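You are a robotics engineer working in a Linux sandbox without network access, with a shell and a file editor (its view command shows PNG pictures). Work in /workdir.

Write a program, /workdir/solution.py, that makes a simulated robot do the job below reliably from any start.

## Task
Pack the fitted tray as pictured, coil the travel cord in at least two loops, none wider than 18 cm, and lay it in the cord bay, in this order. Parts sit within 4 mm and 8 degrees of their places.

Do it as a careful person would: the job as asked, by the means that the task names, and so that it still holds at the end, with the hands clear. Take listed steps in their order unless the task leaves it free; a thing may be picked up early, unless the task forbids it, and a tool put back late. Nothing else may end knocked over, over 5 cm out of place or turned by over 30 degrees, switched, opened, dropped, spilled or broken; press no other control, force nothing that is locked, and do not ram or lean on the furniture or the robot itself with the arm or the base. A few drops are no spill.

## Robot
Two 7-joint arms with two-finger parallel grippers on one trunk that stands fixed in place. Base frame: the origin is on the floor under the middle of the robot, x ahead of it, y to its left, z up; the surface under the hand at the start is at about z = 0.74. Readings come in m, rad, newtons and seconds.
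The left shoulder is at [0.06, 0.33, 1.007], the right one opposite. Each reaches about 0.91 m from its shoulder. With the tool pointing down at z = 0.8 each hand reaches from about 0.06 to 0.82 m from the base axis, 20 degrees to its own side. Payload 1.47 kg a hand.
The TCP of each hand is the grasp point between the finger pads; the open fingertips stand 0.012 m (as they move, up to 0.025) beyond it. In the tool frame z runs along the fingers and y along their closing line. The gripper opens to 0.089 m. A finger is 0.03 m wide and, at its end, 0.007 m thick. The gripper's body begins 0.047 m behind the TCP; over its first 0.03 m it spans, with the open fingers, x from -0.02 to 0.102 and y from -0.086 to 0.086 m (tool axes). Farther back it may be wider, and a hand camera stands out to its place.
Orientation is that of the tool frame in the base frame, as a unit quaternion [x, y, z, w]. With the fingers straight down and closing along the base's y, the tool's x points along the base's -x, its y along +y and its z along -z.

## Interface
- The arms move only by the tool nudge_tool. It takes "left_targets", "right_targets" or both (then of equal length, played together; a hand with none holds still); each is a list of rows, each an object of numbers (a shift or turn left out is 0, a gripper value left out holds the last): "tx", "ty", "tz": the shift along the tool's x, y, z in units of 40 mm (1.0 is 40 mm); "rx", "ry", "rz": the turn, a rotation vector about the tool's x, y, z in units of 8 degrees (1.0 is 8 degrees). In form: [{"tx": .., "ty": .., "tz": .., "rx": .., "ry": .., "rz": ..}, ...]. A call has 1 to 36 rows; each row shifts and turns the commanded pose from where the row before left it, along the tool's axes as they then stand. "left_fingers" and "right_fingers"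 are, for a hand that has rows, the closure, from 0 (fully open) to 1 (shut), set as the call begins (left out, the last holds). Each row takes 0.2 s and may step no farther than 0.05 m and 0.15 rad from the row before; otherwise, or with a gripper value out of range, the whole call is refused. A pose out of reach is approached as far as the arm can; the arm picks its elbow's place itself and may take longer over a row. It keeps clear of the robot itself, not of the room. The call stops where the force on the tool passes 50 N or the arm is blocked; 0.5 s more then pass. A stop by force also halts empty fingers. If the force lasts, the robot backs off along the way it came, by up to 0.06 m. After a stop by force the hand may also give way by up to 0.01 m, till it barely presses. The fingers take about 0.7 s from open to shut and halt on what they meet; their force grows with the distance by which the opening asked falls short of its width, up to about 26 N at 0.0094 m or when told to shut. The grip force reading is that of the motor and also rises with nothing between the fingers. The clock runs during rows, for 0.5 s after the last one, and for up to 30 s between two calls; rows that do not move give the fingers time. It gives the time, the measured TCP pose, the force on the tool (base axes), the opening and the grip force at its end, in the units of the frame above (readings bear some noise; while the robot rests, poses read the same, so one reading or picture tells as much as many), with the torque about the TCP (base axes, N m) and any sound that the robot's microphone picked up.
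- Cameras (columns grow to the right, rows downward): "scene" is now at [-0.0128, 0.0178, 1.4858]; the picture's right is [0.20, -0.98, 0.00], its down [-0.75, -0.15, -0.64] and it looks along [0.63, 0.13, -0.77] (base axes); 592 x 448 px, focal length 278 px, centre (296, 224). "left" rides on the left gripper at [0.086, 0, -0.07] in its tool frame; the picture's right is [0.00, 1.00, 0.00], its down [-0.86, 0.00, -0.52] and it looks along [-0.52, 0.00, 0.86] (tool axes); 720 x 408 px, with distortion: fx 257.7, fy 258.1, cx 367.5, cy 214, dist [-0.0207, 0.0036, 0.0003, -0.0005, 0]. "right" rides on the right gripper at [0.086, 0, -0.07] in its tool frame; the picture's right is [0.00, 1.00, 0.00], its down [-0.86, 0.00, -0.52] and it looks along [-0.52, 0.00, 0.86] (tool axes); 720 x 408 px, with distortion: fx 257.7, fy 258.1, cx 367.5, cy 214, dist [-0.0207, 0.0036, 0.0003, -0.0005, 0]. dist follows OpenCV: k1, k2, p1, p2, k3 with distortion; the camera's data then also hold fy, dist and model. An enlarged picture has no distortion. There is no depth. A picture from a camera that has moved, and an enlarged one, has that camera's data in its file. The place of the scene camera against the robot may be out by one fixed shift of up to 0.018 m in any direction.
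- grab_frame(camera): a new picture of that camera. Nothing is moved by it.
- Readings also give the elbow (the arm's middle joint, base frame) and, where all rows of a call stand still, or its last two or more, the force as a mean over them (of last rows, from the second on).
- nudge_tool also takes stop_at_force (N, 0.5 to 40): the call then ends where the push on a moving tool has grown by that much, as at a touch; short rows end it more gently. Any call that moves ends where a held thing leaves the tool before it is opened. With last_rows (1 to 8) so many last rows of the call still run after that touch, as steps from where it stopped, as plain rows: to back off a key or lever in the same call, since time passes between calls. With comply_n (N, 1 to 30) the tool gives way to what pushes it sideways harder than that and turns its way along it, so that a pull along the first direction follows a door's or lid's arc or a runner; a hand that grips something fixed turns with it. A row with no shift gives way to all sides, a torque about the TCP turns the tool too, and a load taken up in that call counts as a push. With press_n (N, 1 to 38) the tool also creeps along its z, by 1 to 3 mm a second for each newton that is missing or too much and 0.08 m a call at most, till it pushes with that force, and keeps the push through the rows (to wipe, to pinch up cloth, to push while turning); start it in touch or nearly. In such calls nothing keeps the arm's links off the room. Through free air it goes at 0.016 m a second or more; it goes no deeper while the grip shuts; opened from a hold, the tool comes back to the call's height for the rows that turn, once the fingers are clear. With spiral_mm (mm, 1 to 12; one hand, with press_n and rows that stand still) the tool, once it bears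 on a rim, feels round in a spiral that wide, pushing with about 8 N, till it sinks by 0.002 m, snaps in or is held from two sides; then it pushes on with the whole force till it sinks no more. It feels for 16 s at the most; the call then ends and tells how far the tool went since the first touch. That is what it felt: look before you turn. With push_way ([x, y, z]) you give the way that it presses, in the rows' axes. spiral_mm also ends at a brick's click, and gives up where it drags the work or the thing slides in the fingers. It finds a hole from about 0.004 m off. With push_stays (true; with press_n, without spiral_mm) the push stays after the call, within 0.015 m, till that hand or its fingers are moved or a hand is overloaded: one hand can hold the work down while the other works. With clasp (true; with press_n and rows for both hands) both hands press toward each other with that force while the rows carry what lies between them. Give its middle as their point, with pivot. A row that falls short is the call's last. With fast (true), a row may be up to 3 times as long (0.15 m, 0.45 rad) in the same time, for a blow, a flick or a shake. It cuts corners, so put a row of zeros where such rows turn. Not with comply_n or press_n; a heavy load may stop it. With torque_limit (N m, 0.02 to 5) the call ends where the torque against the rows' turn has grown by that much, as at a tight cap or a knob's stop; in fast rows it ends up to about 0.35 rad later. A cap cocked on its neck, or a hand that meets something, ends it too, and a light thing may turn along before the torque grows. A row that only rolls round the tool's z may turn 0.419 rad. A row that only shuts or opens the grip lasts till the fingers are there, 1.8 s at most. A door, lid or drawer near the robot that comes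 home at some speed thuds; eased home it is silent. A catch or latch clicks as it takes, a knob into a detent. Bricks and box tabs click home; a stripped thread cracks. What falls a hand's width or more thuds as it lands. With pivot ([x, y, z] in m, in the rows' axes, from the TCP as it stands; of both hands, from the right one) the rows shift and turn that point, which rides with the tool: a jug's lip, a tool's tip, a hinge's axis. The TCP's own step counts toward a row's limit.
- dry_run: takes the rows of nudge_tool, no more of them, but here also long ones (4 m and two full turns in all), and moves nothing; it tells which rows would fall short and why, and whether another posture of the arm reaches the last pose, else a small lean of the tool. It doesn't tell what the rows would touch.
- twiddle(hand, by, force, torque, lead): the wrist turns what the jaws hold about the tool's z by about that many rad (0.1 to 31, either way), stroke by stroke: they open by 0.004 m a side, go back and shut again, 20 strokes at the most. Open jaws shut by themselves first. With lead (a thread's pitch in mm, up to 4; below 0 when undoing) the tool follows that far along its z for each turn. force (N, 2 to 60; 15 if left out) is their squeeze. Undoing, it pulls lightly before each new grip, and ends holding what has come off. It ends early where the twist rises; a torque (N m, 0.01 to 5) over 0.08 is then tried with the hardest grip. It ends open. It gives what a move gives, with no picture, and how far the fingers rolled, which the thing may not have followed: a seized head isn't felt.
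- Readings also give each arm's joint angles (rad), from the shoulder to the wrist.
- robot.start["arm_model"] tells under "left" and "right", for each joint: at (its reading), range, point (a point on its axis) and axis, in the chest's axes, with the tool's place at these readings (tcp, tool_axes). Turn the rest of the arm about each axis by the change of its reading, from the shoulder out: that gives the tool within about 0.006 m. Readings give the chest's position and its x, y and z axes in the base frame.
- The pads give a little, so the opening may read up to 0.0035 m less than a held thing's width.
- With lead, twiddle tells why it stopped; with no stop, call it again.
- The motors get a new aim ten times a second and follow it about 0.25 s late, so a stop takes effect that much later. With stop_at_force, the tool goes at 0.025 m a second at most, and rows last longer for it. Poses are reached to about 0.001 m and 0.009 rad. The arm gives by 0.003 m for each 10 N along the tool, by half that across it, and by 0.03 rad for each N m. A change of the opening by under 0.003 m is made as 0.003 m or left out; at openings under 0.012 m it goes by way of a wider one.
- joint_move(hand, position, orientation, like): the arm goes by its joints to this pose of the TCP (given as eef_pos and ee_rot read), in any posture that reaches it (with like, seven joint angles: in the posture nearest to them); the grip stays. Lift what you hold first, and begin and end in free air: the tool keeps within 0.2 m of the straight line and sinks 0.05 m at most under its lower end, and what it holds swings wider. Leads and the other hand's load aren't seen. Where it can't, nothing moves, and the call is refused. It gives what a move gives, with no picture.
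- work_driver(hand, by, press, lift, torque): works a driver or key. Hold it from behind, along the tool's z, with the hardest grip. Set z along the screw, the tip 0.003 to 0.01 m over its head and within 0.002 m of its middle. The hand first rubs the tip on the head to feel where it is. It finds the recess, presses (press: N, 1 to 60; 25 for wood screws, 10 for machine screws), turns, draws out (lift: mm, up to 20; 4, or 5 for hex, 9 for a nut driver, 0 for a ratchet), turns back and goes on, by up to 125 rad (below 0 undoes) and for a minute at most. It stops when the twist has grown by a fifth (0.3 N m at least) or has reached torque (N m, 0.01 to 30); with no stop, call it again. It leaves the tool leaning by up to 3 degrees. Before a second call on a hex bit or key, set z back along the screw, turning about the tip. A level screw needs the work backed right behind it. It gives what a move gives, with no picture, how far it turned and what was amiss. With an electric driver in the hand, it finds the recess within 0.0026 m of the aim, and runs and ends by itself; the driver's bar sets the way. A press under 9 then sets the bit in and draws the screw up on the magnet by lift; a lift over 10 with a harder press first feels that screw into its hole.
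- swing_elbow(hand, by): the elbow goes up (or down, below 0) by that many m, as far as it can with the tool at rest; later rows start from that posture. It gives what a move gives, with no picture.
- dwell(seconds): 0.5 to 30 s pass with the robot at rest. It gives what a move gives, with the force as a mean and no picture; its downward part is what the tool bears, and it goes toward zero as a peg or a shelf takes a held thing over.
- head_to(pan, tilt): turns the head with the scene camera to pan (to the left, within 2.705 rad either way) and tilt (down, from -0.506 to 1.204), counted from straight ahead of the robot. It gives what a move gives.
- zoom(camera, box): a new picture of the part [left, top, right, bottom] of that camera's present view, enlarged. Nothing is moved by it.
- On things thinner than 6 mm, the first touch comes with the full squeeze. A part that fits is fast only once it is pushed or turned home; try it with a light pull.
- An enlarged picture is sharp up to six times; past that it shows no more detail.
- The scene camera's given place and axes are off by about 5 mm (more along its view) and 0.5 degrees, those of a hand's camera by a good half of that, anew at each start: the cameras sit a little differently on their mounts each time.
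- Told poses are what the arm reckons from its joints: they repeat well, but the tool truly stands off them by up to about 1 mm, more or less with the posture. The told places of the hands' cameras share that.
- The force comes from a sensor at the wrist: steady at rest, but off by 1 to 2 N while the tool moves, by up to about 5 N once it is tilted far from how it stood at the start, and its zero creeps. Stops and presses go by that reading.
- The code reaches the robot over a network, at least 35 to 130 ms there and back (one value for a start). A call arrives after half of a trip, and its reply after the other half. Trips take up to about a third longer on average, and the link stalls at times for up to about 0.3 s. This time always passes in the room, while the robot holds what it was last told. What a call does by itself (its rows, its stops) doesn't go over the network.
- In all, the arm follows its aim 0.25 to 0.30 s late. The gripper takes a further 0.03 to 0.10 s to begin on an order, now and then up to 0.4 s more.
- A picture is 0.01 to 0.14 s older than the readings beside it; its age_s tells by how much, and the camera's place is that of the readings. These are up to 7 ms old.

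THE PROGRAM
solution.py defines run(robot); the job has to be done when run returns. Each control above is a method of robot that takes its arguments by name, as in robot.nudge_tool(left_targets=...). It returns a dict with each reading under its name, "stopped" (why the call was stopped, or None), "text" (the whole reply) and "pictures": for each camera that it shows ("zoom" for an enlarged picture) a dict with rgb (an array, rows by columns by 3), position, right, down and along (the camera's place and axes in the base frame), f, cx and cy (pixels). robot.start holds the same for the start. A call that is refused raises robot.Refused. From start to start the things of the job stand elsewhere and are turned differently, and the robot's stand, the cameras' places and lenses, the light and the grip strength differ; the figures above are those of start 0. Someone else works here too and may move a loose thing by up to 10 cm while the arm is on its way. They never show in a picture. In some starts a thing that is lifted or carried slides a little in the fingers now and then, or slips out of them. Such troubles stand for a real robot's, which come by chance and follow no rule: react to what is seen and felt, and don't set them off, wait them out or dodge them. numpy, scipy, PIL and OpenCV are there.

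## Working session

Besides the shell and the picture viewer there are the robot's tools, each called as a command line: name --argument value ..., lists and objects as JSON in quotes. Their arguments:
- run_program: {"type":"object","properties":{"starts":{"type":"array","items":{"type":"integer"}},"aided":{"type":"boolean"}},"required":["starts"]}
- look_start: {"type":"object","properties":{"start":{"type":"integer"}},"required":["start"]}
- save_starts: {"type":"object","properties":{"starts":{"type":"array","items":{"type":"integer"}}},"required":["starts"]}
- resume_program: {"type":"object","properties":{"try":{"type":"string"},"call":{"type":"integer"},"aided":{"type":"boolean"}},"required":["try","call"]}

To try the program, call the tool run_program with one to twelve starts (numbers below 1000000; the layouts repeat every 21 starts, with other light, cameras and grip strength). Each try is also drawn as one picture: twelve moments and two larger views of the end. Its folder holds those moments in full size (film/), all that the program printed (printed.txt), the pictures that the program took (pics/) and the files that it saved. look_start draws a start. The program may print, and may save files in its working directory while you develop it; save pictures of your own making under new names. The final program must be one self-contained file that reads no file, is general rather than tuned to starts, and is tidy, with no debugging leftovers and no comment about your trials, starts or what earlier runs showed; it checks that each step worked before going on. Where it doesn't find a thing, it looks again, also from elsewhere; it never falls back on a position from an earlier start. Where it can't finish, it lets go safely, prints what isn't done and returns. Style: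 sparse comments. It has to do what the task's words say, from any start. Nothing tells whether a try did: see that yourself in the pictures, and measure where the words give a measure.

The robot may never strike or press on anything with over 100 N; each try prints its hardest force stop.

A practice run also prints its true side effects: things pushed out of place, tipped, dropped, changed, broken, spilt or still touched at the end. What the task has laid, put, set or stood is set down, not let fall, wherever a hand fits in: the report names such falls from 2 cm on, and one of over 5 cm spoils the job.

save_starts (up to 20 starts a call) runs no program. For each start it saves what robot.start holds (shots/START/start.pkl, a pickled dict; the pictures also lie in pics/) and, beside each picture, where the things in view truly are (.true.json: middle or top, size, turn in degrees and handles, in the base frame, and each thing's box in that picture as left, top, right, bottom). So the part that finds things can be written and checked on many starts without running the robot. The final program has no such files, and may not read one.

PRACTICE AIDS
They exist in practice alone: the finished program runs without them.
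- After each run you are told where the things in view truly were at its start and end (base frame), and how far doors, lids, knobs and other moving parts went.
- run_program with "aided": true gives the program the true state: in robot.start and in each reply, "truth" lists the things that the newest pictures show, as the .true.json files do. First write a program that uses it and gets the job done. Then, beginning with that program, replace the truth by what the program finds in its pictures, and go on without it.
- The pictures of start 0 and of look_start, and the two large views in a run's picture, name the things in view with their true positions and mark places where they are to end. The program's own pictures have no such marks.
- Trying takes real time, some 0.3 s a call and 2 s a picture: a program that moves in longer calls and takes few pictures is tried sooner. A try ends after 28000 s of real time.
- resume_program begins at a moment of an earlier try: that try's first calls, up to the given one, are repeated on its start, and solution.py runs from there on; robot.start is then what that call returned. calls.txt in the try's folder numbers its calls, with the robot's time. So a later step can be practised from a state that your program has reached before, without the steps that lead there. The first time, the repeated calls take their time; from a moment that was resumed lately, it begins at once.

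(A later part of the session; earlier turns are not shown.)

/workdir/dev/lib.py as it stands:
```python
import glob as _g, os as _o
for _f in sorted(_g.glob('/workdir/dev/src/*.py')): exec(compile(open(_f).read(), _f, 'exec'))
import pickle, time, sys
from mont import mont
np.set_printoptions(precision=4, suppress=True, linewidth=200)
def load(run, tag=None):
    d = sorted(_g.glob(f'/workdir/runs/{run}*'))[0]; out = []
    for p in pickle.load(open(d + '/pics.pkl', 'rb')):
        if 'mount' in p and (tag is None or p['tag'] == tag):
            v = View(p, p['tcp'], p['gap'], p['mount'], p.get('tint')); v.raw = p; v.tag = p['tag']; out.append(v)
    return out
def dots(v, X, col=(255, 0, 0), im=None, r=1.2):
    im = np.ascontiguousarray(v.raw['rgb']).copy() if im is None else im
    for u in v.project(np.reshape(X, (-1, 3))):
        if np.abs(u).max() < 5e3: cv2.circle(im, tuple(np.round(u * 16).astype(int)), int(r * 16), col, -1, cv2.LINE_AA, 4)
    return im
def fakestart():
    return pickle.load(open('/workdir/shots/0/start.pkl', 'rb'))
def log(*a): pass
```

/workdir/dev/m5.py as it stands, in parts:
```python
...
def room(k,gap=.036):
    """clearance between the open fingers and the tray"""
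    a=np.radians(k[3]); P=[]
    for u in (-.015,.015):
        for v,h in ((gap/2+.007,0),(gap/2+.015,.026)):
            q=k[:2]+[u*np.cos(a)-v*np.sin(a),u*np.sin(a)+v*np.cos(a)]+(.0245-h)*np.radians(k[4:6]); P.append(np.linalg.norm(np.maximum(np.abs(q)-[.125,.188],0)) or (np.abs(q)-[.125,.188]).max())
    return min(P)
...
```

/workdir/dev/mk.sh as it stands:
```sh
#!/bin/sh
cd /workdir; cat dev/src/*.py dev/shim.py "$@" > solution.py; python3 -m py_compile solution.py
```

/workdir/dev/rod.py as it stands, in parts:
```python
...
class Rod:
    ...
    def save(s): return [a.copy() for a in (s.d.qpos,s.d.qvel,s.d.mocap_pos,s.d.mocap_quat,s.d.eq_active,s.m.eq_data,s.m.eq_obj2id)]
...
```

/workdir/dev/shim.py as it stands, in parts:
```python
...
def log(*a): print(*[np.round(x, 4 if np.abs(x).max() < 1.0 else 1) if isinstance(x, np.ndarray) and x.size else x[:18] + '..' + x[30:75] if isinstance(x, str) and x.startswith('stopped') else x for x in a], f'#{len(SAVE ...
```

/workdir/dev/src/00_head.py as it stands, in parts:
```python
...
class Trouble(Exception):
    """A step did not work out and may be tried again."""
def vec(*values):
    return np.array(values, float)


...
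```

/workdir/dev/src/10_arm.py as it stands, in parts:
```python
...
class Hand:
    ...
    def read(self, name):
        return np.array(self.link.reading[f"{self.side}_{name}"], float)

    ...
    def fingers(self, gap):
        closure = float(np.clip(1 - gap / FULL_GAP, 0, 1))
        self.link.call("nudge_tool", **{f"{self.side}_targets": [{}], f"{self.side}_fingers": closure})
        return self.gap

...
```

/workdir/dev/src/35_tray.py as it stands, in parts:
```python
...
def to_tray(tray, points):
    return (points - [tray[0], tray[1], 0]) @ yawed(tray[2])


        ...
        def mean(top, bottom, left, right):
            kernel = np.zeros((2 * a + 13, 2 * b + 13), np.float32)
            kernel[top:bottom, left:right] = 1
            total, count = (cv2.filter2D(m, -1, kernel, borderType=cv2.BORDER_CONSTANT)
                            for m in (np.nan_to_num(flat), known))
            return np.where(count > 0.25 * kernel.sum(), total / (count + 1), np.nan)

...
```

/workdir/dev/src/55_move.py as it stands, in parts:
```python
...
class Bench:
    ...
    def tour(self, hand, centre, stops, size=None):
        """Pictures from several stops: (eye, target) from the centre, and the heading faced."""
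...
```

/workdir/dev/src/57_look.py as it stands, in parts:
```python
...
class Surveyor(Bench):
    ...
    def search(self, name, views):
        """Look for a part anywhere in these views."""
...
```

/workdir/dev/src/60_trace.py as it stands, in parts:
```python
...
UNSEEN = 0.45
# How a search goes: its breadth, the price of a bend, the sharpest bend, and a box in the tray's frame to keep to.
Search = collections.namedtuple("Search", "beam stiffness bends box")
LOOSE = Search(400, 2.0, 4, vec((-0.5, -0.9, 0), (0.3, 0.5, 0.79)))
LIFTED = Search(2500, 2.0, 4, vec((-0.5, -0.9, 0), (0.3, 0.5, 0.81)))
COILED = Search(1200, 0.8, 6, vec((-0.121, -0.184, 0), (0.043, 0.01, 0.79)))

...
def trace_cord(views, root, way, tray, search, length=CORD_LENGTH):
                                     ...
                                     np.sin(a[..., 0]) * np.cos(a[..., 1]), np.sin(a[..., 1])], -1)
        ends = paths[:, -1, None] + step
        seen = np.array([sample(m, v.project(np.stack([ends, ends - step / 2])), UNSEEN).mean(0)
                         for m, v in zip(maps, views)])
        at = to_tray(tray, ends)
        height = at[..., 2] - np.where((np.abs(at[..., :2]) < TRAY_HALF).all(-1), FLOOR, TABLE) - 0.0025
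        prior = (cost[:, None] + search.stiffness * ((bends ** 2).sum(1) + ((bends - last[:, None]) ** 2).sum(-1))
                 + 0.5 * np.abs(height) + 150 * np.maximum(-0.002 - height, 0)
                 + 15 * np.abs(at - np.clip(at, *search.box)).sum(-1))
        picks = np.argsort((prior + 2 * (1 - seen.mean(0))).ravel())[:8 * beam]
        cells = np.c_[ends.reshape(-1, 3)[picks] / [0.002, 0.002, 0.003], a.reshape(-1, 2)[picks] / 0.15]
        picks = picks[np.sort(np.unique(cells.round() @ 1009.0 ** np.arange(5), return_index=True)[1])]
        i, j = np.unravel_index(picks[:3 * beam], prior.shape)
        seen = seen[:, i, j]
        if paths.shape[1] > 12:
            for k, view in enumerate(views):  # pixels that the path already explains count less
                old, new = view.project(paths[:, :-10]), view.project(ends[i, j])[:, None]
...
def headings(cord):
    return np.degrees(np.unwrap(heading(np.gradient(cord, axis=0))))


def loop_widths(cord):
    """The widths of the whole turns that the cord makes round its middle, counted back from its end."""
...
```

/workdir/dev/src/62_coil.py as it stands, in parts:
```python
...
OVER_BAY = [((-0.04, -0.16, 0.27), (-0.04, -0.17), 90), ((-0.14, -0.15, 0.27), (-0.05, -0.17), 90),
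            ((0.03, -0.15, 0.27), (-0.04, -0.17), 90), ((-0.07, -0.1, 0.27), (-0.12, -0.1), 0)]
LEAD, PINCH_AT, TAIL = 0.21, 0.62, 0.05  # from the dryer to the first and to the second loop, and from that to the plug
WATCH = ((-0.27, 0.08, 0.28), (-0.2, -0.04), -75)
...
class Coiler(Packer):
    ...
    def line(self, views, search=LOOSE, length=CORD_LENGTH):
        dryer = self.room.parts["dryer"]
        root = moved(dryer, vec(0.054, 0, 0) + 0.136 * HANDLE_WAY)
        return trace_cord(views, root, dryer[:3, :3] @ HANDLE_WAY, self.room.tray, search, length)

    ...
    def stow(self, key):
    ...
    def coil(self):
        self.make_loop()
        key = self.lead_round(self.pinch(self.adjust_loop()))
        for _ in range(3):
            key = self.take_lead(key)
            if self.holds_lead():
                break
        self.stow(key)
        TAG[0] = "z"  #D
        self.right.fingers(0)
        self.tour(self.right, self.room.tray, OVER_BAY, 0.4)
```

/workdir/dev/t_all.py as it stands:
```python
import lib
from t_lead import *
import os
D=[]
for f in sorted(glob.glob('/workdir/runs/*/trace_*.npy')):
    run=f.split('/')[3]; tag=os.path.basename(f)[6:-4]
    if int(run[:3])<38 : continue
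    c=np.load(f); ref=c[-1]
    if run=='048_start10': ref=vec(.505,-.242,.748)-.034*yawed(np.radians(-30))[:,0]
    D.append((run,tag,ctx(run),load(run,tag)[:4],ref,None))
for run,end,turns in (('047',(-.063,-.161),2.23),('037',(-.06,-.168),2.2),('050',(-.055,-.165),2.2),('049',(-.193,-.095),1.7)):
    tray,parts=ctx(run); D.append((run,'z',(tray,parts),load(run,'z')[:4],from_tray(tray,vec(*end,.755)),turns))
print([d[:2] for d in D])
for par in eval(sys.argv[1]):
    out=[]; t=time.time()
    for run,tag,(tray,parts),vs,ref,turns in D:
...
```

View /workdir/start0/pics/000_scene.png

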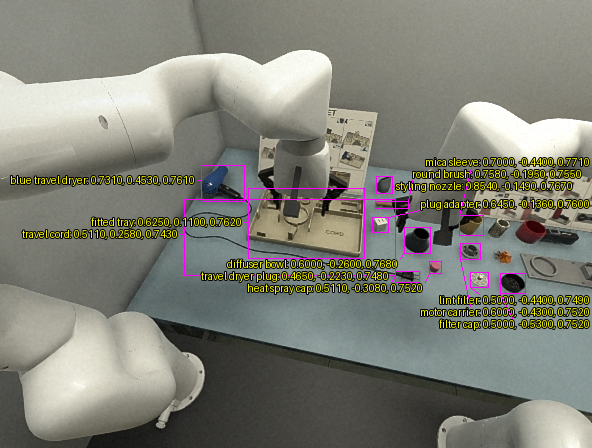

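```bash
cd /workdir; python3 - <<'E'
import re
p='dev/src/60_trace.py'; s=open(p).read()
s=s.replace('''# How a search goes: its breadth, the price of a bend, the sharpest bend, and a box in the tray's frame to keep to.
Search = collections.namedtuple("Search", "beam stiffness bends box")
LOOSE = Search(400, 2.0, 4, vec((-0.5, -0.9, 0), (0.3, 0.5, 0.79)))
LIFTED = Search(2500, 2.0, 4, vec((-0.5, -0.9, 0), (0.3, 0.5, 0.81)))
COILED = Search(1200, 0.8, 6, vec((-0.121, -0.184, 0), (0.043, 0.01, 0.79)))''','''# A search's breadth, the price of a bend, the sharpest bend, a box in the tray's frame and the price of leaving it.
Search = collections.namedtuple("Search", "beam stiffness bends box fence")
LOOSE = Search(400, 2.0, 4, vec((-0.4, -0.9, 0), (0.3, 0.5, 0.79)), 15)
LIFTED = Search(2500, 2.0, 4, vec((-0.4, -0.9, 0), (0.3, 0.5, 0.81)), 15)
COILED = Search(1200, 0.8, 6, vec((-0.125, -0.188, 0), (0.047, 0.01, 0.795)), 100)''')
s=s.replace("+ 15 * np.abs(at","+ search.fence * np.abs(at")
open(p,'w').write(s)
p='dev/src/62_coil.py'; s=open(p).read()
s=s.replace("LEAD, PINCH_AT, TAIL = 0.21, 0.62, 0.05","LEAD, PINCH_AT, TAIL = 0.20, 0.625, 0.055")
s=s.replace('''        self.stow(key)
        TAG[0] = "z"  #D
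        self.right.fingers(0)
        self.tour(self.right, self.room.tray, OVER_BAY, 0.4)
''','''        self.stow(key)
        if not self.coiled():
            raise Trouble("the cord does not lie coiled in its bay")

    def coiled(self):
        TAG[0] = "z"  #D
        self.right.fingers(0)
        views = self.tour(self.right, self.room.tray, OVER_BAY, 0.4)
        cord, support = self.line(views, COILED)
        turns, widths = np.ptp(headings(cord)[[0, -1]]) / 360, loop_widths(cord)
        log("coiled?", support.mean().round(2), support.min().round(2), "turns", turns.round(2), np.array(widths), "z", cord[:, 2].mean().round(3), cord[20:, 2].max().round(3), to_tray(self.room.tray, cord[-1])); np.save("trace_z.npy", cord)  #D
        return support.mean() > 0.8 and turns > 2 and max(widths, default=1) < 0.18
''')
open(p,'w').write(s)
E
python3 dev/t_coil.py 047_start2,050_start3,046_start2 "[COILED]"; python3 dev/t_all.py "[LOOSE]" | tail -8; sh dev/mk.sh dev/e_all.py
```

```text
   047_start2 5.4 s 0.89 0.49 turns 2.25 z 0.758 0.772 [-0.067 -0.156  0.748] w [0.156 0.167] out 0.0 0
   050_start3 5.6 s 0.88 0.52 turns 2.23 z 0.766 0.795 [-0.081 -0.159  0.748] w [0.151 0.178] out 0.0 0
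[('038_start2', 'a'), ('038_start2', 'c0'), ('048_start10', 'a'), ('048_start11', 'a'), ('048_start11', 'c0'), ('048_start8', 'a'), ('048_start8', 'c0'), ('048_start8', 'c1'), ('050_start3', 'a'), ('050_start3', 'c0'), ('047', 'z'), ('037', 'z'), ('050', 'z'), ('049', 'z')]
(400, 2.0, 4) 1.4 54 0 57 2 0 36 0 2 5 0 822(-0.07,0.48) 823(-0.11,0.51) 833(0.01,0.47) 0(1.70,0.81)
/workdir/dev/src/60_trace.py:47: RuntimeWarning: Mean of empty slice.
  picks = np.argsort((prior + 2 * (1 - seen.mean(0))).ravel())[:8 * beam]
numpy/_core/_methods.py:144: RuntimeWarning: invalid value encountered in scalar divide
  ret = ret.dtype.type(ret / rcount)
Traceback (most recent call last):
  File "/workdir/dev/t_coil.py", line 16, in <module>
    t=time.time(); c,s=tr(vs,tray,parts,par); H=headings(c); P=to_tray(tray,c); out=np.abs(P-np.clip(P,*COILED.box))[:,:2].max(1)
                       ~~^^^^^^^^^^^^^^^^^^^
  File "/workdir/dev/t_lead.py", line 9, in tr
    d=parts['dryer']; return trace_cord(vs,moved(d,vec(.054,0,0)+.136*HANDLE_WAY),d[:3,:3]@HANDLE_WAY,tray,search,**k)
                             ~~~~~~~~~~^^^^^^^^^^^^^^^^^^^^^^^^^^^^^^^^^^^^^^^^^^^^^^^^^^^^^^^^^^^^^^^^^^^^^^^^^^^^^^^
  File "/workdir/dev/src/60_trace.py", line 51, in trace_cord
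    seen = seen[:, i, j]
           ~~~~^^^^^^^^^
IndexError: too many indices for array: array is 1-dimensional, but 3 were indexed
```

run_program --starts '[12,13,14,15,16,17,18,19,21,22,23,24]' --aided true

```text
start 12: the program ran to its end; ended at 718 s after 426 calls; force stops 0; side effects: none; picture: runs/051_start12/film.png
truly, at the start (base frame, m): blue travel dryer middle [0.731, 0.403, 0.761], turned -92.0 degrees; diffuser bowl middle [0.62, -0.274, 0.768], turned -87.0 degrees; styling nozzle middle [0.833, -0.231, 0.767], turned -122.0 degrees; plug adapter middle [0.457, -0.399, 0.76], turned 71.0 degrees; heat spray middle [0.573, -0.383, 0.775], turned 20.0 degrees; round brush middle [0.759, -0.227, 0.755], turned -92.0 degrees; heat spray cap middle [0.662, -0.194, 0.752], turned 82.0 degrees; travel cord middle [0.511, 0.208, 0.743]; cord bay top [0.586, -0.038, 0.745], turned -90.0 degrees; fitted tray middle [0.625, 0.06, 0.762], turned -90.0 degrees; travel dryer plug middle [0.465, -0.273, 0.748], turned -180.0 degrees; lint filter middle [0.5, -0.49, 0.749], turned -90.0 degrees
truly, at the end (base frame, m): blue travel dryer middle [0.596, 0.147, 0.781], turned -88.0 degrees; diffuser bowl middle [0.636, 0.109, 0.773], turned -87.0 degrees; styling nozzle middle [0.716, 0.211, 0.772], turned -90.0 degrees; plug adapter middle [0.716, 0.146, 0.765], turned 90.0 degrees; heat spray middle [0.716, 0.088, 0.78], turned 21.0 degrees; round brush middle [0.71, -0.037, 0.76], turned -90.0 degrees; heat spray cap middle [0.716, 0.088, 0.807], turned 98.0 degrees; travel cord middle [0.347, 0.011, 0.749]; cord bay top [0.586, -0.038, 0.745], turned -90.0 degrees; fitted tray middle [0.625, 0.06, 0.762], turned -90.0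 degrees
the nozzle has been moved
the adapter is nowhere to be seen
the adapter is nowhere to be seen
the adapter is nowhere to be seen
the adapter is nowhere to be seen
gave up: the plug has been moved

start 13: the program ran to its end; ended at 520 s after 279 calls; force stops 0; side effects: none; picture: runs/051_start13/film.png
truly, at the start (base frame, m): blue travel dryer middle [0.731, 0.453, 0.761], turned -92.0 degrees; diffuser bowl middle [0.659, -0.323, 0.768], turned 82.0 degrees; styling nozzle middle [0.655, -0.201, 0.767], turned -118.0 degrees; plug adapter middle [0.413, -0.319, 0.76], turned -8.0 degrees; heat spray middle [0.53, -0.355, 0.775], turned 98.0 degrees; round brush middle [0.738, -0.179, 0.755], turned -89.0 degrees; heat spray cap middle [0.845, -0.186, 0.752], turned -34.0 degrees; travel cord middle [0.511, 0.258, 0.743]; cord bay top [0.586, 0.012, 0.745], turned -90.0 degrees; fitted tray middle [0.625, 0.11, 0.762], turned -90.0 degrees; filter cap middle [0.5, -0.53, 0.752], turned -90.0 degrees; lint filter middle [0.5, -0.44, 0.749], turned -90.0 degrees; fan rotor middle [0.6, -0.53, 0.753], turned -90.0 degrees; outlet grille middle [0.495, -0.85, 0.749], turned -90.0 degrees; fan motor middle [0.59, -0.85, 0.771], turned -90.0 degrees; motor carrier middle [0.6, -0.43, 0.752], turned -90.0 degrees
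truly, at the end (base frame, m): blue travel dryer middle [0.596, 0.198, 0.781], turned -89.0 degrees; diffuser bowl middle [0.635, 0.159, 0.773], turned 97.0 degrees; styling nozzle middle [0.715, 0.262, 0.772], turned -90.0 degrees; plug adapter middle [0.716, 0.196, 0.765], turned -90.0 degrees; heat spray middle [0.716, 0.14, 0.78], turned 99.0 degrees; round brush middle [0.711, 0.015, 0.76], turned -90.0 degrees; heat spray cap middle [0.716, 0.14, 0.807], turned -18.0 degrees; travel cord middle [0.346, 0.06, 0.749]; cord bay top [0.586, 0.013, 0.745], turned -90.0 degrees; travel dryer plug middle [0.506, -0.241, 0.748], turned -121.0 degrees; lint filter middle [0.5, -0.44, 0.749], turned -90.0 degrees; motor carrier middle [0.6, -0.43, 0.752], turned -90.0 degrees; mica sleeve middle [0.7, -0.44, 0.771], turned -90.0 degrees; filter cap middle [0.5, -0.53, 0.752], turned -90.0 degrees; fan rotor middle [0.6, -0.53, 0.753], turned -90.0 degrees; heater coil middle [0.7, -0.53, 0.769], turned -90.0 degrees
gave up: the plug has been moved

start 14: the program ran to its end; ended at 394 s after 212 calls; force stops 0; side effects: ds spray is still touched; picture: runs/051_start14/film.png
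truly, at the start (base frame, m): blue travel dryer middle [0.731, 0.453, 0.761], turned -92.0 degrees; diffuser bowl middle [0.697, -0.241, 0.768], turned -95.0 degrees; styling nozzle middle [0.57, -0.201, 0.767], turned -123.0 degrees; plug adapter middle [0.551, -0.282, 0.76], turned 26.0 degrees; heat spray middle [0.802, -0.305, 0.775], turned 33.0 degrees; round brush middle [0.858, -0.176, 0.755], turned -58.0 degrees; heat spray cap middle [0.688, -0.364, 0.752], turned -52.0 degrees; travel cord middle [0.511, 0.258, 0.743]; cord bay top [0.586, 0.012, 0.745], turned -90.0 degrees; travel dryer plug middle [0.465, -0.223, 0.748], turned -180.0 degrees; fitted tray middle [0.625, 0.11, 0.762], turned -90.0 degrees; lint filter middle [0.5, -0.44, 0.749], turned -90.0 degrees; motor carrier middle [0.6, -0.43, 0.752], turned -90.0 degrees; filter cap middle [0.5, -0.53, 0.752], turned -90.0 degrees
truly, at the end (base frame, m): blue travel dryer middle [0.686, 0.486, 0.761], turned -176.0 degrees; diffuser bowl middle [0.562, 0.345, 0.773], turned -57.0 degrees; styling nozzle middle [0.597, 0.469, 0.772], turned -68.0 degrees; plug adapter middle [0.62, 0.409, 0.765], turned 112.0 degrees; heat spray middle [0.318, -0.45, 1.028], turned -11.0 degrees; round brush middle [0.858, -0.176, 0.755], turned -58.0 degrees; heat spray cap middle [0.688, -0.364, 0.752], turned -52.0 degrees; travel cord middle [0.426, 0.292, 0.743]; cord bay top [0.571, 0.191, 0.745], turned -68.0 degrees; fitted tray middle [0.57, 0.297, 0.762], turned -68.0 degrees; lint filter middle [0.5, -0.44, 0.749], turned -90.0 degrees; filter cap middle [0.5, -0.53, 0.752], turned -90.0 degrees; packing leaflet middle [0.884, 0.131, 0.873], turned -88.0 degrees; travel dryer plug middle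 [0.464, -0.222, 0.748], turned -180.0 degrees; motor carrier middle [0.6, -0.43, 0.752], turned -90.0 degrees; fan rotor middle [0.6, -0.53, 0.753], turned -90.0 degrees
the spray slipped out of the fingers
the spray has been moved
the spray has been moved
the spray has been moved
the spray has been moved
the spray has been moved
the fingers met something beside the spray
gave up: the spray is not in its place

start 15: the program ran to its end; ended at 662 s after 383 calls; force stops 0; side effects: ds cord is still touched; picture: runs/051_start15/film.png
truly, at the start (base frame, m): blue travel dryer middle [0.731, 0.453, 0.761], turned -92.0 degrees; diffuser bowl middle [0.602, -0.184, 0.768], turned -93.0 degrees; styling nozzle middle [0.875, -0.156, 0.767], turned 63.0 degrees; plug adapter middle [0.458, -0.357, 0.76], turned -66.0 degrees; heat spray middle [0.676, -0.38, 0.775], turned 6.0 degrees; round brush middle [0.753, -0.204, 0.755], turned -97.0 degrees; heat spray cap middle [0.601, -0.287, 0.752], turned -93.0 degrees; travel cord middle [0.511, 0.258, 0.743]; cord bay top [0.586, 0.012, 0.745], turned -90.0 degrees; filter cap middle [0.5, -0.53, 0.752], turned -90.0 degrees; lint filter middle [0.5, -0.44, 0.749], turned -90.0 degrees; outlet grille middle [0.495, -0.85, 0.749], turned -90.0 degrees; fan rotor middle [0.6, -0.53, 0.753], turned -90.0 degrees; fan motor middle [0.59, -0.85, 0.771], turned -90.0 degrees; motor carrier middle [0.6, -0.43, 0.752], turned -90.0 degrees; fitted tray middle [0.625, 0.11, 0.762], turned -90.0 degrees
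truly, at the end (base frame, m): blue travel dryer middle [0.596, 0.197, 0.781], turned -88.0 degrees; diffuser bowl middle [0.635, 0.157, 0.773], turned -97.0 degrees; styling nozzle middle [0.715, 0.257, 0.772], turned 90.0 degrees; plug adapter middle [0.714, 0.193, 0.765], turned -90.0 degrees; heat spray middle [0.714, 0.137, 0.78], turned 102.0 degrees; round brush middle [0.711, 0.012, 0.76], turned -91.0 degrees; heat spray cap middle [0.714, 0.137, 0.807], turned -64.0 degrees; travel cord middle [0.427, -0.029, 0.768]; cord bay top [0.586, 0.011, 0.745], turned -90.0 degrees; travel dryer plug middle [0.344, -0.02, 0.775], turned 127.0 degrees; fitted tray middle [0.625, 0.109, 0.762], turned -90.0 degrees
gave up: the cord does not leave the dryer as it should

start 16: the program ran to its end; ended at 719 s after 417 calls; force stops 0; side effects: none; picture: runs/051_start16/film.png
truly, at the start (base frame, m): blue travel dryer middle [0.731, 0.403, 0.761], turned -92.0 degrees; diffuser bowl middle [0.849, -0.205, 0.768], turned -71.0 degrees; styling nozzle middle [0.407, -0.372, 0.767], turned -173.0 degrees; plug adapter middle [0.572, -0.27, 0.76], turned -60.0 degrees; heat spray middle [0.68, -0.224, 0.775], turned 29.0 degrees; round brush middle [0.759, -0.255, 0.755], turned -90.0 degrees; heat spray cap middle [0.812, -0.332, 0.752], turned 171.0 degrees; travel cord middle [0.511, 0.208, 0.743]; cord bay top [0.586, -0.038, 0.745], turned -90.0 degrees; travel dryer plug middle [0.465, -0.273, 0.748], turned -180.0 degrees; lint filter middle [0.5, -0.49, 0.749], turned -90.0 degrees; motor carrier middle [0.6, -0.48, 0.752], turned -90.0 degrees; filter cap middle [0.5, -0.58, 0.752], turned -90.0 degrees; mica sleeve middle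 [0.7, -0.49, 0.771], turned -90.0 degrees; fitted tray middle [0.625, 0.06, 0.762], turned -90.0 degrees; fan rotor middle [0.6, -0.58, 0.753], turned -90.0 degrees
truly, at the end (base frame, m): blue travel dryer middle [0.596, 0.148, 0.781], turned -87.0 degrees; diffuser bowl middle [0.635, 0.108, 0.773], turned -70.0 degrees; styling nozzle middle [0.715, 0.21, 0.772], turned -90.0 degrees; plug adapter middle [0.716, 0.145, 0.765], turned -90.0 degrees; heat spray middle [0.715, 0.088, 0.78], turned 14.0 degrees; round brush middle [0.71, -0.036, 0.761], turned -90.0 degrees; heat spray cap middle [0.715, 0.088, 0.807], turned -158.0 degrees; travel cord middle [0.578, -0.059, 0.767]; cord bay top [0.586, -0.039, 0.745], turned -90.0 degrees; lint filter middle [0.5, -0.49, 0.749], turned -90.0 degrees; filter cap middle [0.5, -0.58, 0.752], turned -90.0 degrees; motor carrier middle [0.6, -0.48, 0.752], turned -90.0 degrees; fan rotor middle [0.6, -0.58, 0.753], turned -90.0 degrees

start 17: the program ran to its end; ended at 537 s after 286 calls; force stops 0; side effects: none; picture: runs/051_start17/film.png
truly, at the start (base frame, m): blue travel dryer middle [0.731, 0.453, 0.761], turned -92.0 degrees; diffuser bowl middle [0.651, -0.207, 0.768], turned -57.0 degrees; styling nozzle middle [0.547, -0.264, 0.767], turned -78.0 degrees; plug adapter middle [0.86, -0.163, 0.76], turned 63.0 degrees; heat spray middle [0.807, -0.328, 0.775], turned -85.0 degrees; round brush middle [0.749, -0.199, 0.755], turned -89.0 degrees; heat spray cap middle [0.518, -0.379, 0.752], turned -129.0 degrees; travel cord middle [0.511, 0.258, 0.743]; cord bay top [0.586, 0.012, 0.745], turned -90.0 degrees; travel dryer plug middle [0.465, -0.223, 0.748],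 turned -180.0 degrees; motor carrier middle [0.6, -0.43, 0.752], turned -90.0 degrees; fitted tray middle [0.625, 0.11, 0.762], turned -90.0 degrees; lint filter middle [0.5, -0.44, 0.749], turned -90.0 degrees; mica sleeve middle [0.7, -0.44, 0.771], turned -90.0 degrees; fan rotor middle [0.6, -0.53, 0.753], turned -90.0 degrees; filter cap middle [0.5, -0.53, 0.752], turned -90.0 degrees
truly, at the end (base frame, m): blue travel dryer middle [0.596, 0.197, 0.781], turned -89.0 degrees; diffuser bowl middle [0.636, 0.159, 0.773], turned -42.0 degrees; styling nozzle middle [0.715, 0.26, 0.772], turned -89.0 degrees; plug adapter middle [0.716, 0.195, 0.765], turned 90.0 degrees; heat spray middle [0.716, 0.138, 0.78], turned -55.0 degrees; round brush middle [0.711, 0.014, 0.76], turned -90.0 degrees; heat spray cap middle [0.716, 0.138, 0.807], turned -131.0 degrees; travel cord middle [0.345, 0.059, 0.749]; cord bay top [0.586, 0.012, 0.745], turned -90.0 degrees; travel dryer plug middle [0.505, -0.242, 0.748], turned -121.0 degrees; lint filter middle [0.5, -0.44, 0.749], turned -90.0 degrees; motor carrier middle [0.6, -0.43, 0.752], turned -90.0 degrees; filter cap middle [0.5, -0.53, 0.752], turned -90.0 degrees; mica sleeve middle [0.7, -0.44, 0.771], turned -90.0 degrees; fan rotor middle [0.6, -0.53, 0.753], turned -90.0 degrees; fitted tray middle [0.625, 0.11, 0.762], turned -90.0 degrees
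gave up: the plug has been moved

start 18: the program ran to its end; ended at 566 s after 325 calls; force stops 0; side effects: none; picture: runs/051_start18/film.png
truly, at the start (base frame, m): blue travel dryer middle [0.731, 0.403, 0.761], turned -92.0 degrees; diffuser bowl middle [0.864, -0.241, 0.768], turned -20.0 degrees; styling nozzle middle [0.707, -0.404, 0.767], turned -14.0 degrees; plug adapter middle [0.602, -0.345, 0.76], turned -95.0 degrees; heat spray middle [0.657, -0.293, 0.775], turned -138.0 degrees; round brush middle [0.741, -0.271, 0.755], turned -81.0 degrees; heat spray cap middle [0.499, -0.358, 0.752], turned -131.0 degrees; travel cord middle [0.511, 0.208, 0.743]; cord bay top [0.586, -0.038, 0.745], turned -90.0 degrees; filter cap middle [0.5, -0.58, 0.752], turned -90.0 degrees; lint filter middle [0.5, -0.49, 0.749], turned -90.0 degrees; fitted tray middle [0.625, 0.06, 0.762], turned -90.0 degrees; fan rotor middle [0.6, -0.58, 0.753], turned -90.0 degrees; outlet grille middle [0.495, -0.9, 0.749], turned -90.0 degrees
truly, at the end (base frame, m): blue travel dryer middle [0.596, 0.147, 0.781], turned -89.0 degrees; diffuser bowl middle [0.635, 0.109, 0.773], turned 9.0 degrees; styling nozzle middle [0.716, 0.211, 0.772], turned -90.0 degrees; plug adapter middle [0.715, 0.146, 0.765], turned -91.0 degrees; heat spray middle [0.715, 0.089, 0.78], turned -142.0 degrees; round brush middle [0.71, -0.036, 0.76], turned -90.0 degrees; heat spray cap middle [0.715, 0.089, 0.807], turned -100.0 degrees; travel cord middle [0.345, 0.01, 0.749]; cord bay top [0.586, -0.038, 0.745], turned -90.0 degrees; fitted tray middle [0.625, 0.06, 0.762], turned -90.0 degrees
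gave up: the plug has been moved

start 19: the program ran to its end; ended at 868 s after 513 calls; force stops 0; side effects: none; picture: runs/051_start19/film.png
truly, at the start (base frame, m): blue travel dryer middle [0.781, 0.403, 0.761], turned -92.0 degrees; diffuser bowl middle [0.713, -0.306, 0.768], turned -70.0 degrees; styling nozzle middle [0.658, -0.203, 0.767], turned -78.0 degrees; plug adapter middle [0.882, -0.173, 0.76], turned -18.0 degrees; heat spray middle [0.595, -0.349, 0.775], turned 21.0 degrees; round brush middle [0.83, -0.287, 0.755], turned -105.0 degrees; heat spray cap middle [0.754, -0.433, 0.752], turned 81.0 degrees; travel cord middle [0.561, 0.208, 0.743]; cord bay top [0.636, -0.038, 0.745], turned -90.0 degrees; fitted tray middle [0.675, 0.06, 0.762], turned -90.0 degrees; filter cap middle [0.55, -0.58, 0.752], turned -90.0 degrees; lint filter middle [0.55, -0.49, 0.749], turned -90.0 degrees; fan rotor middle [0.65, -0.58, 0.753], turned -90.0 degrees; outlet grille middle [0.545, -0.9, 0.749], turned -90.0 degrees; travel dryer plug middle [0.515, -0.273, 0.748], turned -180.0 degrees
truly, at the end (base frame, m): blue travel dryer middle [0.646, 0.147, 0.781], turned -88.0 degrees; diffuser bowl middle [0.685, 0.108, 0.773], turned -61.0 degrees; styling nozzle middle [0.765, 0.21, 0.772], turned -89.0 degrees; plug adapter middle [0.765, 0.144, 0.765], turned -90.0 degrees; heat spray middle [0.766, 0.087, 0.78], turned 22.0 degrees; round brush middle [0.762, -0.036, 0.761], turned -90.0 degrees; heat spray cap middle [0.766, 0.087, 0.807], turned 66.0 degrees; travel cord middle [0.651, -0.087, 0.774]; cord bay top [0.636, -0.039, 0.745], turned -90.0 degrees; travel dryer plug middle [0.641, -0.106, 0.763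], turned -101.0 degrees; fitted tray middle [0.675, 0.059, 0.762], turned -90.0 degrees; packing leaflet middle [0.93, 0.076, 0.873], turned -91.0 degrees
gave up: the cord does not lie coiled in its bay

start 21: the program ran to its end; ended at 571 s after 321 calls; force stops 0; side effects: none; picture: runs/051_start21/film.png
truly, at the start (base frame, m): blue travel dryer middle [0.731, 0.453, 0.761], turned -92.0 degrees; diffuser bowl middle [0.6, -0.26, 0.768], turned -70.0 degrees; styling nozzle middle [0.854, -0.149, 0.767], turned 129.0 degrees; plug adapter middle [0.645, -0.136, 0.76], turned -63.0 degrees; heat spray middle [0.748, -0.352, 0.775], turned 129.0 degrees; round brush middle [0.758, -0.195, 0.755], turned -85.0 degrees; heat spray cap middle [0.511, -0.308, 0.752], turned -66.0 degrees; travel cord middle [0.511, 0.258, 0.743]; cord bay top [0.586, 0.012, 0.745], turned -90.0 degrees; travel dryer plug middle [0.465, -0.223, 0.748], turned -180.0 degrees; motor carrier middle [0.6, -0.43, 0.752], turned -90.0 degrees; lint filter middle [0.5, -0.44, 0.749], turned -90.0 degrees; mica sleeve middle [0.7, -0.44, 0.771], turned -90.0 degrees; filter cap middle [0.5, -0.53, 0.752], turned -90.0 degrees; fitted tray middle [0.625, 0.11, 0.762], turned -90.0 degrees; fan rotor middle [0.6, -0.53, 0.753], turned -90.0 degrees
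truly, at the end (base frame, m): blue travel dryer middle [0.597, 0.193, 0.781], turned -90.0 degrees; diffuser bowl middle [0.635, 0.155, 0.773], turned -54.0 degrees; styling nozzle middle [0.716, 0.255, 0.772], turned 90.0 degrees; plug adapter middle [0.715, 0.191, 0.765], turned -90.0 degrees; heat spray middle [0.716, 0.134, 0.78], turned -140.0 degrees; round brush middle [0.71, 0.009, 0.761], turned -90.0 degrees; heat spray cap middle [0.716, 0.134, 0.807], turned -56.0 degrees; travel cord middle [0.347, 0.06, 0.749]; cord bay top [0.586, 0.008, 0.745], turned -90.0 degrees; travel dryer plug middle [0.505, -0.241, 0.748], turned -119.0 degrees; lint filter middle [0.5, -0.44, 0.749], turned -90.0 degrees; motor carrier middle [0.6, -0.43, 0.752], turned -90.0 degrees; filter cap middle [0.5, -0.53, 0.752], turned -90.0 degrees; mica sleeve middle [0.7, -0.44, 0.771], turned -90.0 degrees; fan rotor middle [0.6, -0.53, 0.753], turned -90.0 degrees; fitted tray middle [0.625, 0.106, 0.762], turned -90.0 degrees
the cap has been moved
gave up: the plug has been moved

start 22: the program ran to its end; ended at 723 s after 394 calls; force stops 0; side effects: none; picture: runs/051_start22/film.png
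truly, at the start (base frame, m): blue travel dryer middle [0.731, 0.453, 0.761], turned -92.0 degrees; diffuser bowl middle [0.622, -0.186, 0.768], turned -131.0 degrees; styling nozzle middle [0.857, -0.168, 0.767], turned 81.0 degrees; plug adapter middle [0.474, -0.304, 0.76], turned -165.0 degrees; heat spray middle [0.68, -0.355, 0.775], turned -170.0 degrees; round brush middle [0.755, -0.218, 0.755], turned -90.0 degrees; heat spray cap middle [0.633, -0.273, 0.752], turned 91.0 degrees; travel cord middle [0.511, 0.258, 0.743]; cord bay top [0.586, 0.012, 0.745], turned -90.0 degrees; fitted tray middle [0.625, 0.11, 0.762], turned -90.0 degrees; filter cap middle [0.5, -0.53, 0.752], turned -90.0 degrees; lint filter middle [0.5, -0.44, 0.749], turned -90.0 degrees; outlet grille middle [0.495, -0.85, 0.749], turned -90.0 degrees; fan rotor middle [0.6, -0.53, 0.753], turned -90.0 degrees; travel dryer plug middle [0.465, -0.223, 0.748], turned -180.0 degrees; fan motor middle [0.59, -0.85, 0.771], turned -90.0 degrees
truly, at the end (base frame, m): blue travel dryer middle [0.59, 0.196, 0.781], turned -91.0 degrees; diffuser bowl middle [0.631, 0.154, 0.773], turned -127.0 degrees; styling nozzle middle [0.711, 0.257, 0.772], turned 91.0 degrees; plug adapter middle [0.712, 0.191, 0.765], turned -90.0 degrees; heat spray middle [0.711, 0.135, 0.78], turned -126.0 degrees; round brush middle [0.708, 0.008, 0.761], turned -90.0 degrees; heat spray cap middle [0.711, 0.135, 0.807], turned 121.0 degrees; travel cord middle [0.566, 0.004, 0.767]; cord bay top [0.583, 0.007, 0.745], turned -90.0 degrees; lint filter middle [0.5, -0.44, 0.749], turned -90.0 degrees; filter cap middle [0.5, -0.53, 0.752], turned -90.0 degrees; motor carrier middle [0.6, -0.43,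 0.752], turned -90.0 degrees; fan rotor middle [0.6, -0.53, 0.753], turned -90.0 degrees

start 23: the program ran to its end; ended at 474 s after 268 calls; force stops 0; side effects: none; picture: runs/051_start23/film.png
truly, at the start (base frame, m): blue travel dryer middle [0.731, 0.403, 0.761], turned -92.0 degrees; diffuser bowl middle [0.557, -0.265, 0.768], turned -88.0 degrees; styling nozzle middle [0.661, -0.195, 0.767], turned -99.0 degrees; plug adapter middle [0.889, -0.184, 0.76], turned 78.0 degrees; heat spray middle [0.707, -0.405, 0.775], turned -59.0 degrees; round brush middle [0.737, -0.246, 0.755], turned -88.0 degrees; heat spray cap middle [0.797, -0.196, 0.752], turned 58.0 degrees; travel cord middle [0.511, 0.208, 0.743]; cord bay top [0.586, -0.038, 0.745], turned -90.0 degrees; filter cap middle [0.5, -0.58, 0.752], turned -90.0 degrees; lint filter middle [0.5, -0.49, 0.749], turned -90.0 degrees; fitted tray middle [0.625, 0.06, 0.762], turned -90.0 degrees; fan rotor middle [0.6, -0.58, 0.753], turned -90.0 degrees
truly, at the end (base frame, m): blue travel dryer middle [0.598, 0.148, 0.781], turned -90.0 degrees; diffuser bowl middle [0.636, 0.109, 0.773], turned -88.0 degrees; styling nozzle middle [0.716, 0.211, 0.772], turned -89.0 degrees; plug adapter middle [0.716, 0.145, 0.765], turned 90.0 degrees; heat spray middle [0.715, 0.089, 0.78], turned 16.0 degrees; round brush middle [0.71, -0.034, 0.76], turned -90.0 degrees; heat spray cap middle [0.715, 0.089, 0.807], turned 73.0 degrees; travel cord middle [0.346, 0.011, 0.749]; cord bay top [0.586, -0.038, 0.745], turned -90.0 degrees; fitted tray middle [0.625, 0.06, 0.762], turned -90.0 degrees
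gave up: the plug has been moved

start 24: the program ran to its end; ended at 727 s after 422 calls; force stops 0; side effects: ds cord is still touched; picture: runs/051_start24/film.png
truly, at the start (base frame, m): blue travel dryer middle [0.781, 0.403, 0.761], turned -92.0 degrees; diffuser bowl middle [0.731, -0.362, 0.768], turned 95.0 degrees; styling nozzle middle [0.595, -0.205, 0.767], turned -115.0 degrees; plug adapter middle [0.934, -0.312, 0.76], turned 179.0 degrees; heat spray middle [0.594, -0.291, 0.775], turned -167.0 degrees; round brush middle [0.814, -0.281, 0.755], turned -91.0 degrees; heat spray cap middle [0.565, -0.367, 0.752], turned 139.0 degrees; travel cord middle [0.561, 0.208, 0.743]; cord bay top [0.636, -0.038, 0.745], turned -90.0 degrees; fitted tray middle [0.675, 0.06, 0.762], turned -90.0 degrees; filter cap middle [0.55, -0.58, 0.752], turned -90.0 degrees; lint filter middle [0.55, -0.49, 0.749], turned -90.0 degrees
truly, at the end (base frame, m): blue travel dryer middle [0.648, 0.145, 0.781], turned -88.0 degrees; diffuser bowl middle [0.686, 0.107, 0.773], turned 95.0 degrees; styling nozzle middle [0.767, 0.208, 0.772], turned -89.0 degrees; plug adapter middle [0.767, 0.142, 0.765], turned -90.0 degrees; heat spray middle [0.768, 0.086, 0.78], turned 149.0 degrees; round brush middle [0.764, -0.038, 0.761], turned -89.0 degrees; heat spray cap middle [0.768, 0.086, 0.807], turned 140.0 degrees; travel cord middle [0.481, -0.082, 0.769]; cord bay top [0.638, -0.04, 0.745], turned -90.0 degrees; travel dryer plug middle [0.4, -0.071, 0.774], turned 126.0 degrees; fitted tray middle [0.677, 0.058, 0.762], turned -90.0 degrees
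gave up: the cord does not leave the dryer as it should
```

```bash
cd /workdir; for s in 12 13 17 18 21 23; do echo "== $s"; sed -n '/PACKED/,$p' runs/051_start$s/log.txt | cut -c1-200; done
```

```text
== 12
PACKED at call 413 #140
trace 0.54 0.22 end [-0.2516  0.1764  0.7414] 14.0 plug [-0.3113  0.1346  0.749 ] 85.0 0.03 #144
plug [-0.858 -0.32   0.   ] 0.06 #145
== 13
PACKED at call 265 #78
trace 0.64 0.43 end [-0.2016 -0.3344  0.9365] -33.0 plug [-0.1511 -0.3417  0.749 ] 174.0 0.08 #82
plug [-0.8664 -0.4985  0.    ] 0.24 #83
== 17
PACKED at call 272 #83
trace 0.61 0.4 end [-0.2099 -0.3285  0.9372] -28.0 plug [-0.1739 -0.3255  0.749 ] -43.0 0.05 #87
plug [-0.7 -6.1  0. ] 0.07 #88
== 18
PACKED at call 312 #88
trace 0.61 0.34 end [-0.3302  0.1164  0.8957] 126.0 plug [-0.3418  0.082   0.749 ] -127.0 0.03 [0.4672] [0.014] [0.3019 0.1663 0.8235] [-172.3] [122.8] #92
plug [-4.   1.4  0. ] 0.08 #93
== 21
PACKED at call 307 #88
trace 0.63 0.42 end [-0.2069 -0.3281  0.9494] -34.0 plug [-0.167  -0.3256  0.749 ] -42.0 0.04 #92
plug [-2.1 -2.2  0. ] 0.11 #93
== 23
PACKED at call 255 #78
trace 0.64 0.32 end [-0.2608  0.0934  0.8947] 141.0 plug [-0.3184  0.0964  0.749 ] -100.0 0.05 #82
plug [ 3.8 -0.6  0. ] 0.06 #83
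```

```bash
cd /workdir; for s in 15 16 19 22 24; do echo "== $s"; sed -n '/PACKED/,$p' runs/051_start$s/log.txt | grep -v '^stroke None\|^touch\|^pinch' | cut -c1-190; done
```

```text
== 15
PACKED at call 271 #78
trace 0.61 0.39 end [-0.1831 -0.3125  0.7429] -34.0 plug [-0.1218 -0.35    0.749 ] -31.0 0.26 #82
plug [ 0.8939 -0.7606  0.    ] 0.74 #83
plug [ 0.0664 -0.392   0.749 ] 16.0 0.48 #85
plug [-0.7721 -0.7847  0.    ] 0.88 #86
trace 0.62 0.5 end [-0.3143 -0.1957  0.7461] 240.0 plug [-0.334  -0.2296  0.749 ] -122.0 0.58 [0.6289] [0.0519] [ 0.3505 -0.0536  0.7445] [-118.2] [86.6] #90
lower [-233.4  -87.2  785.   185.1] [[40, -21, 27], [11, -16, 34], [-17, -10, 41]] #92
lower [-232.9  -68.6  777.   185.1] [[20, 0, 31], [-9, 0, 37], [-39, 1, 41]] #94
lead [54.9 34.5 68.9] #98
lower [-188.   -41.   785.   185.1] [[44, 0, -11], [42, -12, -39], [37, -23, -66]] #100
== 16
PACKED at call 284 #83
trace 0.69 0.53 end [-0.1548 -0.3308  0.7408] -34.0 plug [-0.1197 -0.3508  0.749 ] -30.0 0.41 #87
plug [ 0.4305 -0.3952  0.    ] 0.75 #88
plug [ 0.0662 -0.3932  0.749 ] 16.0 0.52 #90
plug [-0.3164 -0.19    0.    ] 0.89 #91
trace 0.69 0.54 end [-0.3126 -0.196   0.7472] 239.0 plug [-0.332  -0.2296  0.749 ] -120.0 0.66 [0.6269] [0.0559] [ 0.3533 -0.1007  0.7445] [-118.5] [86.7] #95
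lower [-231.1  -88.5  785.   184.9] [[42, -20, 28], [13, -15, 35], [-16, -9, 41]] #97
lower [-231.7  -70.9  777.   184.9] [[20, -1, 29], [-9, -1, 36], [-39, 0, 42]] #99
lead [41.7  3.4 13.6] #103
coiled? 0.89 0.45 turns 2.19 [0.1589 0.1623] z 0.766 0.779 [-0.0584 -0.1784  0.7525] #113
== 19
PACKED at call 346 #98
trace 0.59 0.31 end [-0.186  -0.3255  0.7426] -27.0 plug [-0.1351 -0.3482  0.749 ] -24.0 0.28 #102
plug [0.5916 0.114  0.    ] 0.74 #103
plug [ 0.0651 -0.3947  0.749 ] 17.0 0.52 #105
plug [ 0.4044 -0.5956  0.    ] 0.87 #106
trace 0.63 0.52 end [-0.3098 -0.1967  0.7482] 236.0 plug [-0.33   -0.2314  0.749 ] -121.0 0.6 [0.6328] [0.0539] [ 0.4055 -0.104   0.7445] [-117.1] [86.7] #110
lower [-222.8  -94.7  785.   184.9] [[50, -12, 30], [21, -8, 39], [-5, 1, 48]] #112
lower [-219.5  -78.5  777.   184.9] [[24, 4, 28], [-6, 0, 25], [-36, 1, 22]] #114
lead [31.8 13.7 64.6] #118
lower [-215.   -90.4  785.   184.9] [[11, 2, 38], [-18, -1, 37], [-48, -2, 37]] #120
lower [-214.9  -71.9  777.   184.9] [[21, 1, 35], [-8, 0, 32], [-38, 2, 31]] #122
lead [ 46.2  -2.3 -21.3] #126
coiled? 0.74 0.1 turns 1.27 [0.157  0.2178] z 0.772 0.796 [-0.0335 -0.1852  0.7696] #136
== 22
PACKED at call 260 #78
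trace 0.67 0.4 end [-0.1694 -0.3154  0.7407] -33.0 plug [-0.1152 -0.3476  0.749 ] -30.0 0.43 #82
plug [ 1.2 -1.2  0. ] 0.8 #83
plug [ 0.0656 -0.394   0.749 ] 15.0 0.47 #85
plug [ 0.3138 -0.1188  0.    ] 0.9 #86
trace 0.69 0.55 end [-0.3131 -0.1972  0.7471] 241.0 plug [-0.332  -0.2318  0.749 ] -119.0 0.73 [0.6289] [0.0559] [ 0.3482 -0.0558  0.7444] [-119.4] [82.6] #90
lower [-232.5  -87.5  785.   185.1] [[40, -21, 29], [11, -17, 35], [-17, -10, 42]] #92
lower [-231.   -68.2  777.   185.1] [[21, -2, 28], [-7, 0, 38], [-36, 0, 44]] #94
lead [40.6  2.9 10.2] #98
coiled? 0.9 0.52 turns 2.38 [0.1578 0.1558] z 0.765 0.788 [-0.0525 -0.1648  0.7458] #108
== 24
PACKED at call 314 #88
trace 0.53 0.25 end [-0.1713 -0.3314  0.7425] -23.0 plug [-0.1409 -0.3462  0.749 ] -25.0 0.32 #92
plug [ 0.9555 -0.4228  0.    ] 0.76 #93
plug [ 0.0661 -0.3937  0.749 ] 17.0 0.46 #95
plug [-0.5806 -0.7552  0.    ] 0.9 #96
trace 0.56 0.4 end [-0.3115 -0.1949  0.7471] 235.0 plug [-0.3326 -0.2308  0.749 ] -122.0 0.72 [0.6328] [0.0499] [ 0.4049 -0.1082  0.7444] [-116.2] [84.] #100
lower [-231.2  -86.3  785.   184.7] [[40, -21, 29], [11, -17, 35], [-18, -13, 42]] #102
lower [-229.   -69.8  777.   184.7] [[22, 1, 34], [-7, 0, 41], [-37, 0, 44]] #104
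lead [50.3 34.  70.8] #108
lower [-186.   -42.8  785.   184.7] [[43, -1, -8], [40, -13, -36], [36, -25, -63]] #110
```

```bash
cd /workdir; cat dev/t_tr.py dev/t_lead.py dev/t_all.py; python3 dev/t_tr.py 051_start13 a
```

```text
from t_lead import *
run,tag=sys.argv[1:3]; tray,parts=ctx(run); vs=load(run,tag)[:4]
t=time.time(); c,s=tr(vs,tray,parts,beam=int(sys.argv[3]) if len(sys.argv)>3 else 250); print(time.time()-t,s.round(2))
ims=[cv2.resize(dots(v,c,r=2),(720,408)) for v in vs]
cv2.imwrite('/tmp/a.png',np.vstack([np.hstack(ims[i:i+2]) for i in range(0,len(ims),2)])[...,::-1])
from lib import *
import glob
def ctx(run):
    d=sorted(glob.glob(f'/workdir/runs/{run}*'))[0]; f=d+'/room.pkl'
    if not _o.path.exists(f): f='/workdir/runs/027_start'+d.split('start')[-1]+'/room.pkl'
    return pickle.load(open(f,'rb'))[:2]
import os as _o
def tr(vs,tray,parts,search=LOOSE,**k):
    d=parts['dryer']; return trace_cord(vs,moved(d,vec(.054,0,0)+.136*HANDLE_WAY),d[:3,:3]@HANDLE_WAY,tray,search,**k)
if __name__=='__main__':
  ims=[]
  for run,i in eval(sys.argv[1]):
    tray,parts=ctx(run); V=load(run,'w'); vs=V[i:i+2]; print(run,i,'tcp',to_tray(tray,vs[1].tcp))
    for L in eval(sys.argv[2]):
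        t=time.time(); c,s=tr(vs,tray,parts,length=L,beam=int(sys.argv[3])); print("  ",round(time.time()-t,1),L,s.mean().round(2),s.min().round(2),(to_tray(tray,c[[6,9,12,-1]])*1000).round().astype(int).tolist(), ((c[-1]-vs[1].tcp)@vs[1].tool*1000).round())
    ims+= [cv2.resize(dots(v,c,r=2),(450,255),interpolation=cv2.INTER_AREA) for v in vs]
  while len(ims)%4: ims.append(ims[0]*0)
  cv2.imwrite('/tmp/a.png',np.vstack([np.hstack(ims[i:i+4]) for i in range(0,len(ims),4)])[...,::-1])
import lib
from t_lead import *
import os
D=[]
for f in sorted(glob.glob('/workdir/runs/*/trace_*.npy')):
    run=f.split('/')[3]; tag=os.path.basename(f)[6:-4]
    if int(run[:3])<38 : continue
    c=np.load(f); ref=c[-1]
    if run=='048_start10': ref=vec(.505,-.242,.748)-.034*yawed(np.radians(-30))[:,0]
    D.append((run,tag,ctx(run),load(run,tag)[:4],ref,None))
for run,end,turns in (('047',(-.063,-.161),2.23),('037',(-.06,-.168),2.2),('050',(-.055,-.165),2.2),('049',(-.193,-.095),1.7)):
    tray,parts=ctx(run); D.append((run,'z',(tray,parts),load(run,'z')[:4],from_tray(tray,vec(*end,.755)),turns))
print([d[:2] for d in D])
for par in eval(sys.argv[1]):
    out=[]; t=time.time()
    for run,tag,(tray,parts),vs,ref,turns in D:
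        c,s=tr(vs,tray,parts,par); H=headings(c); out.append(f"{np.linalg.norm((c[-1]-ref)[:2])*1000:.0f}"+(f"({(H[-1]-H[0])/360:.2f},{s.mean():.2f})" if turns else ''))
    print(par[:3],round((time.time()-t)/len(D),1),*out,flush=True)Traceback (most recent call last):
  File "/workdir/dev/t_tr.py", line 3, in <module>
    t=time.time(); c,s=tr(vs,tray,parts,beam=int(sys.argv[3]) if len(sys.argv)>3 else 250); print(time.time()-t,s.round(2))
                       ~~^^^^^^^^^^^^^^^^^^^^^^^^^^^^^^^^^^^^^^^^^^^^^^^^^^^^^^^^^^^^^^^^^
  File "/workdir/dev/t_lead.py", line 9, in tr
    d=parts['dryer']; return trace_cord(vs,moved(d,vec(.054,0,0)+.136*HANDLE_WAY),d[:3,:3]@HANDLE_WAY,tray,search,**k)
                             ~~~~~~~~~~^^^^^^^^^^^^^^^^^^^^^^^^^^^^^^^^^^^^^^^^^^^^^^^^^^^^^^^^^^^^^^^^^^^^^^^^^^^^^^^
TypeError: trace_cord() got an unexpected keyword argument 'beam'
```

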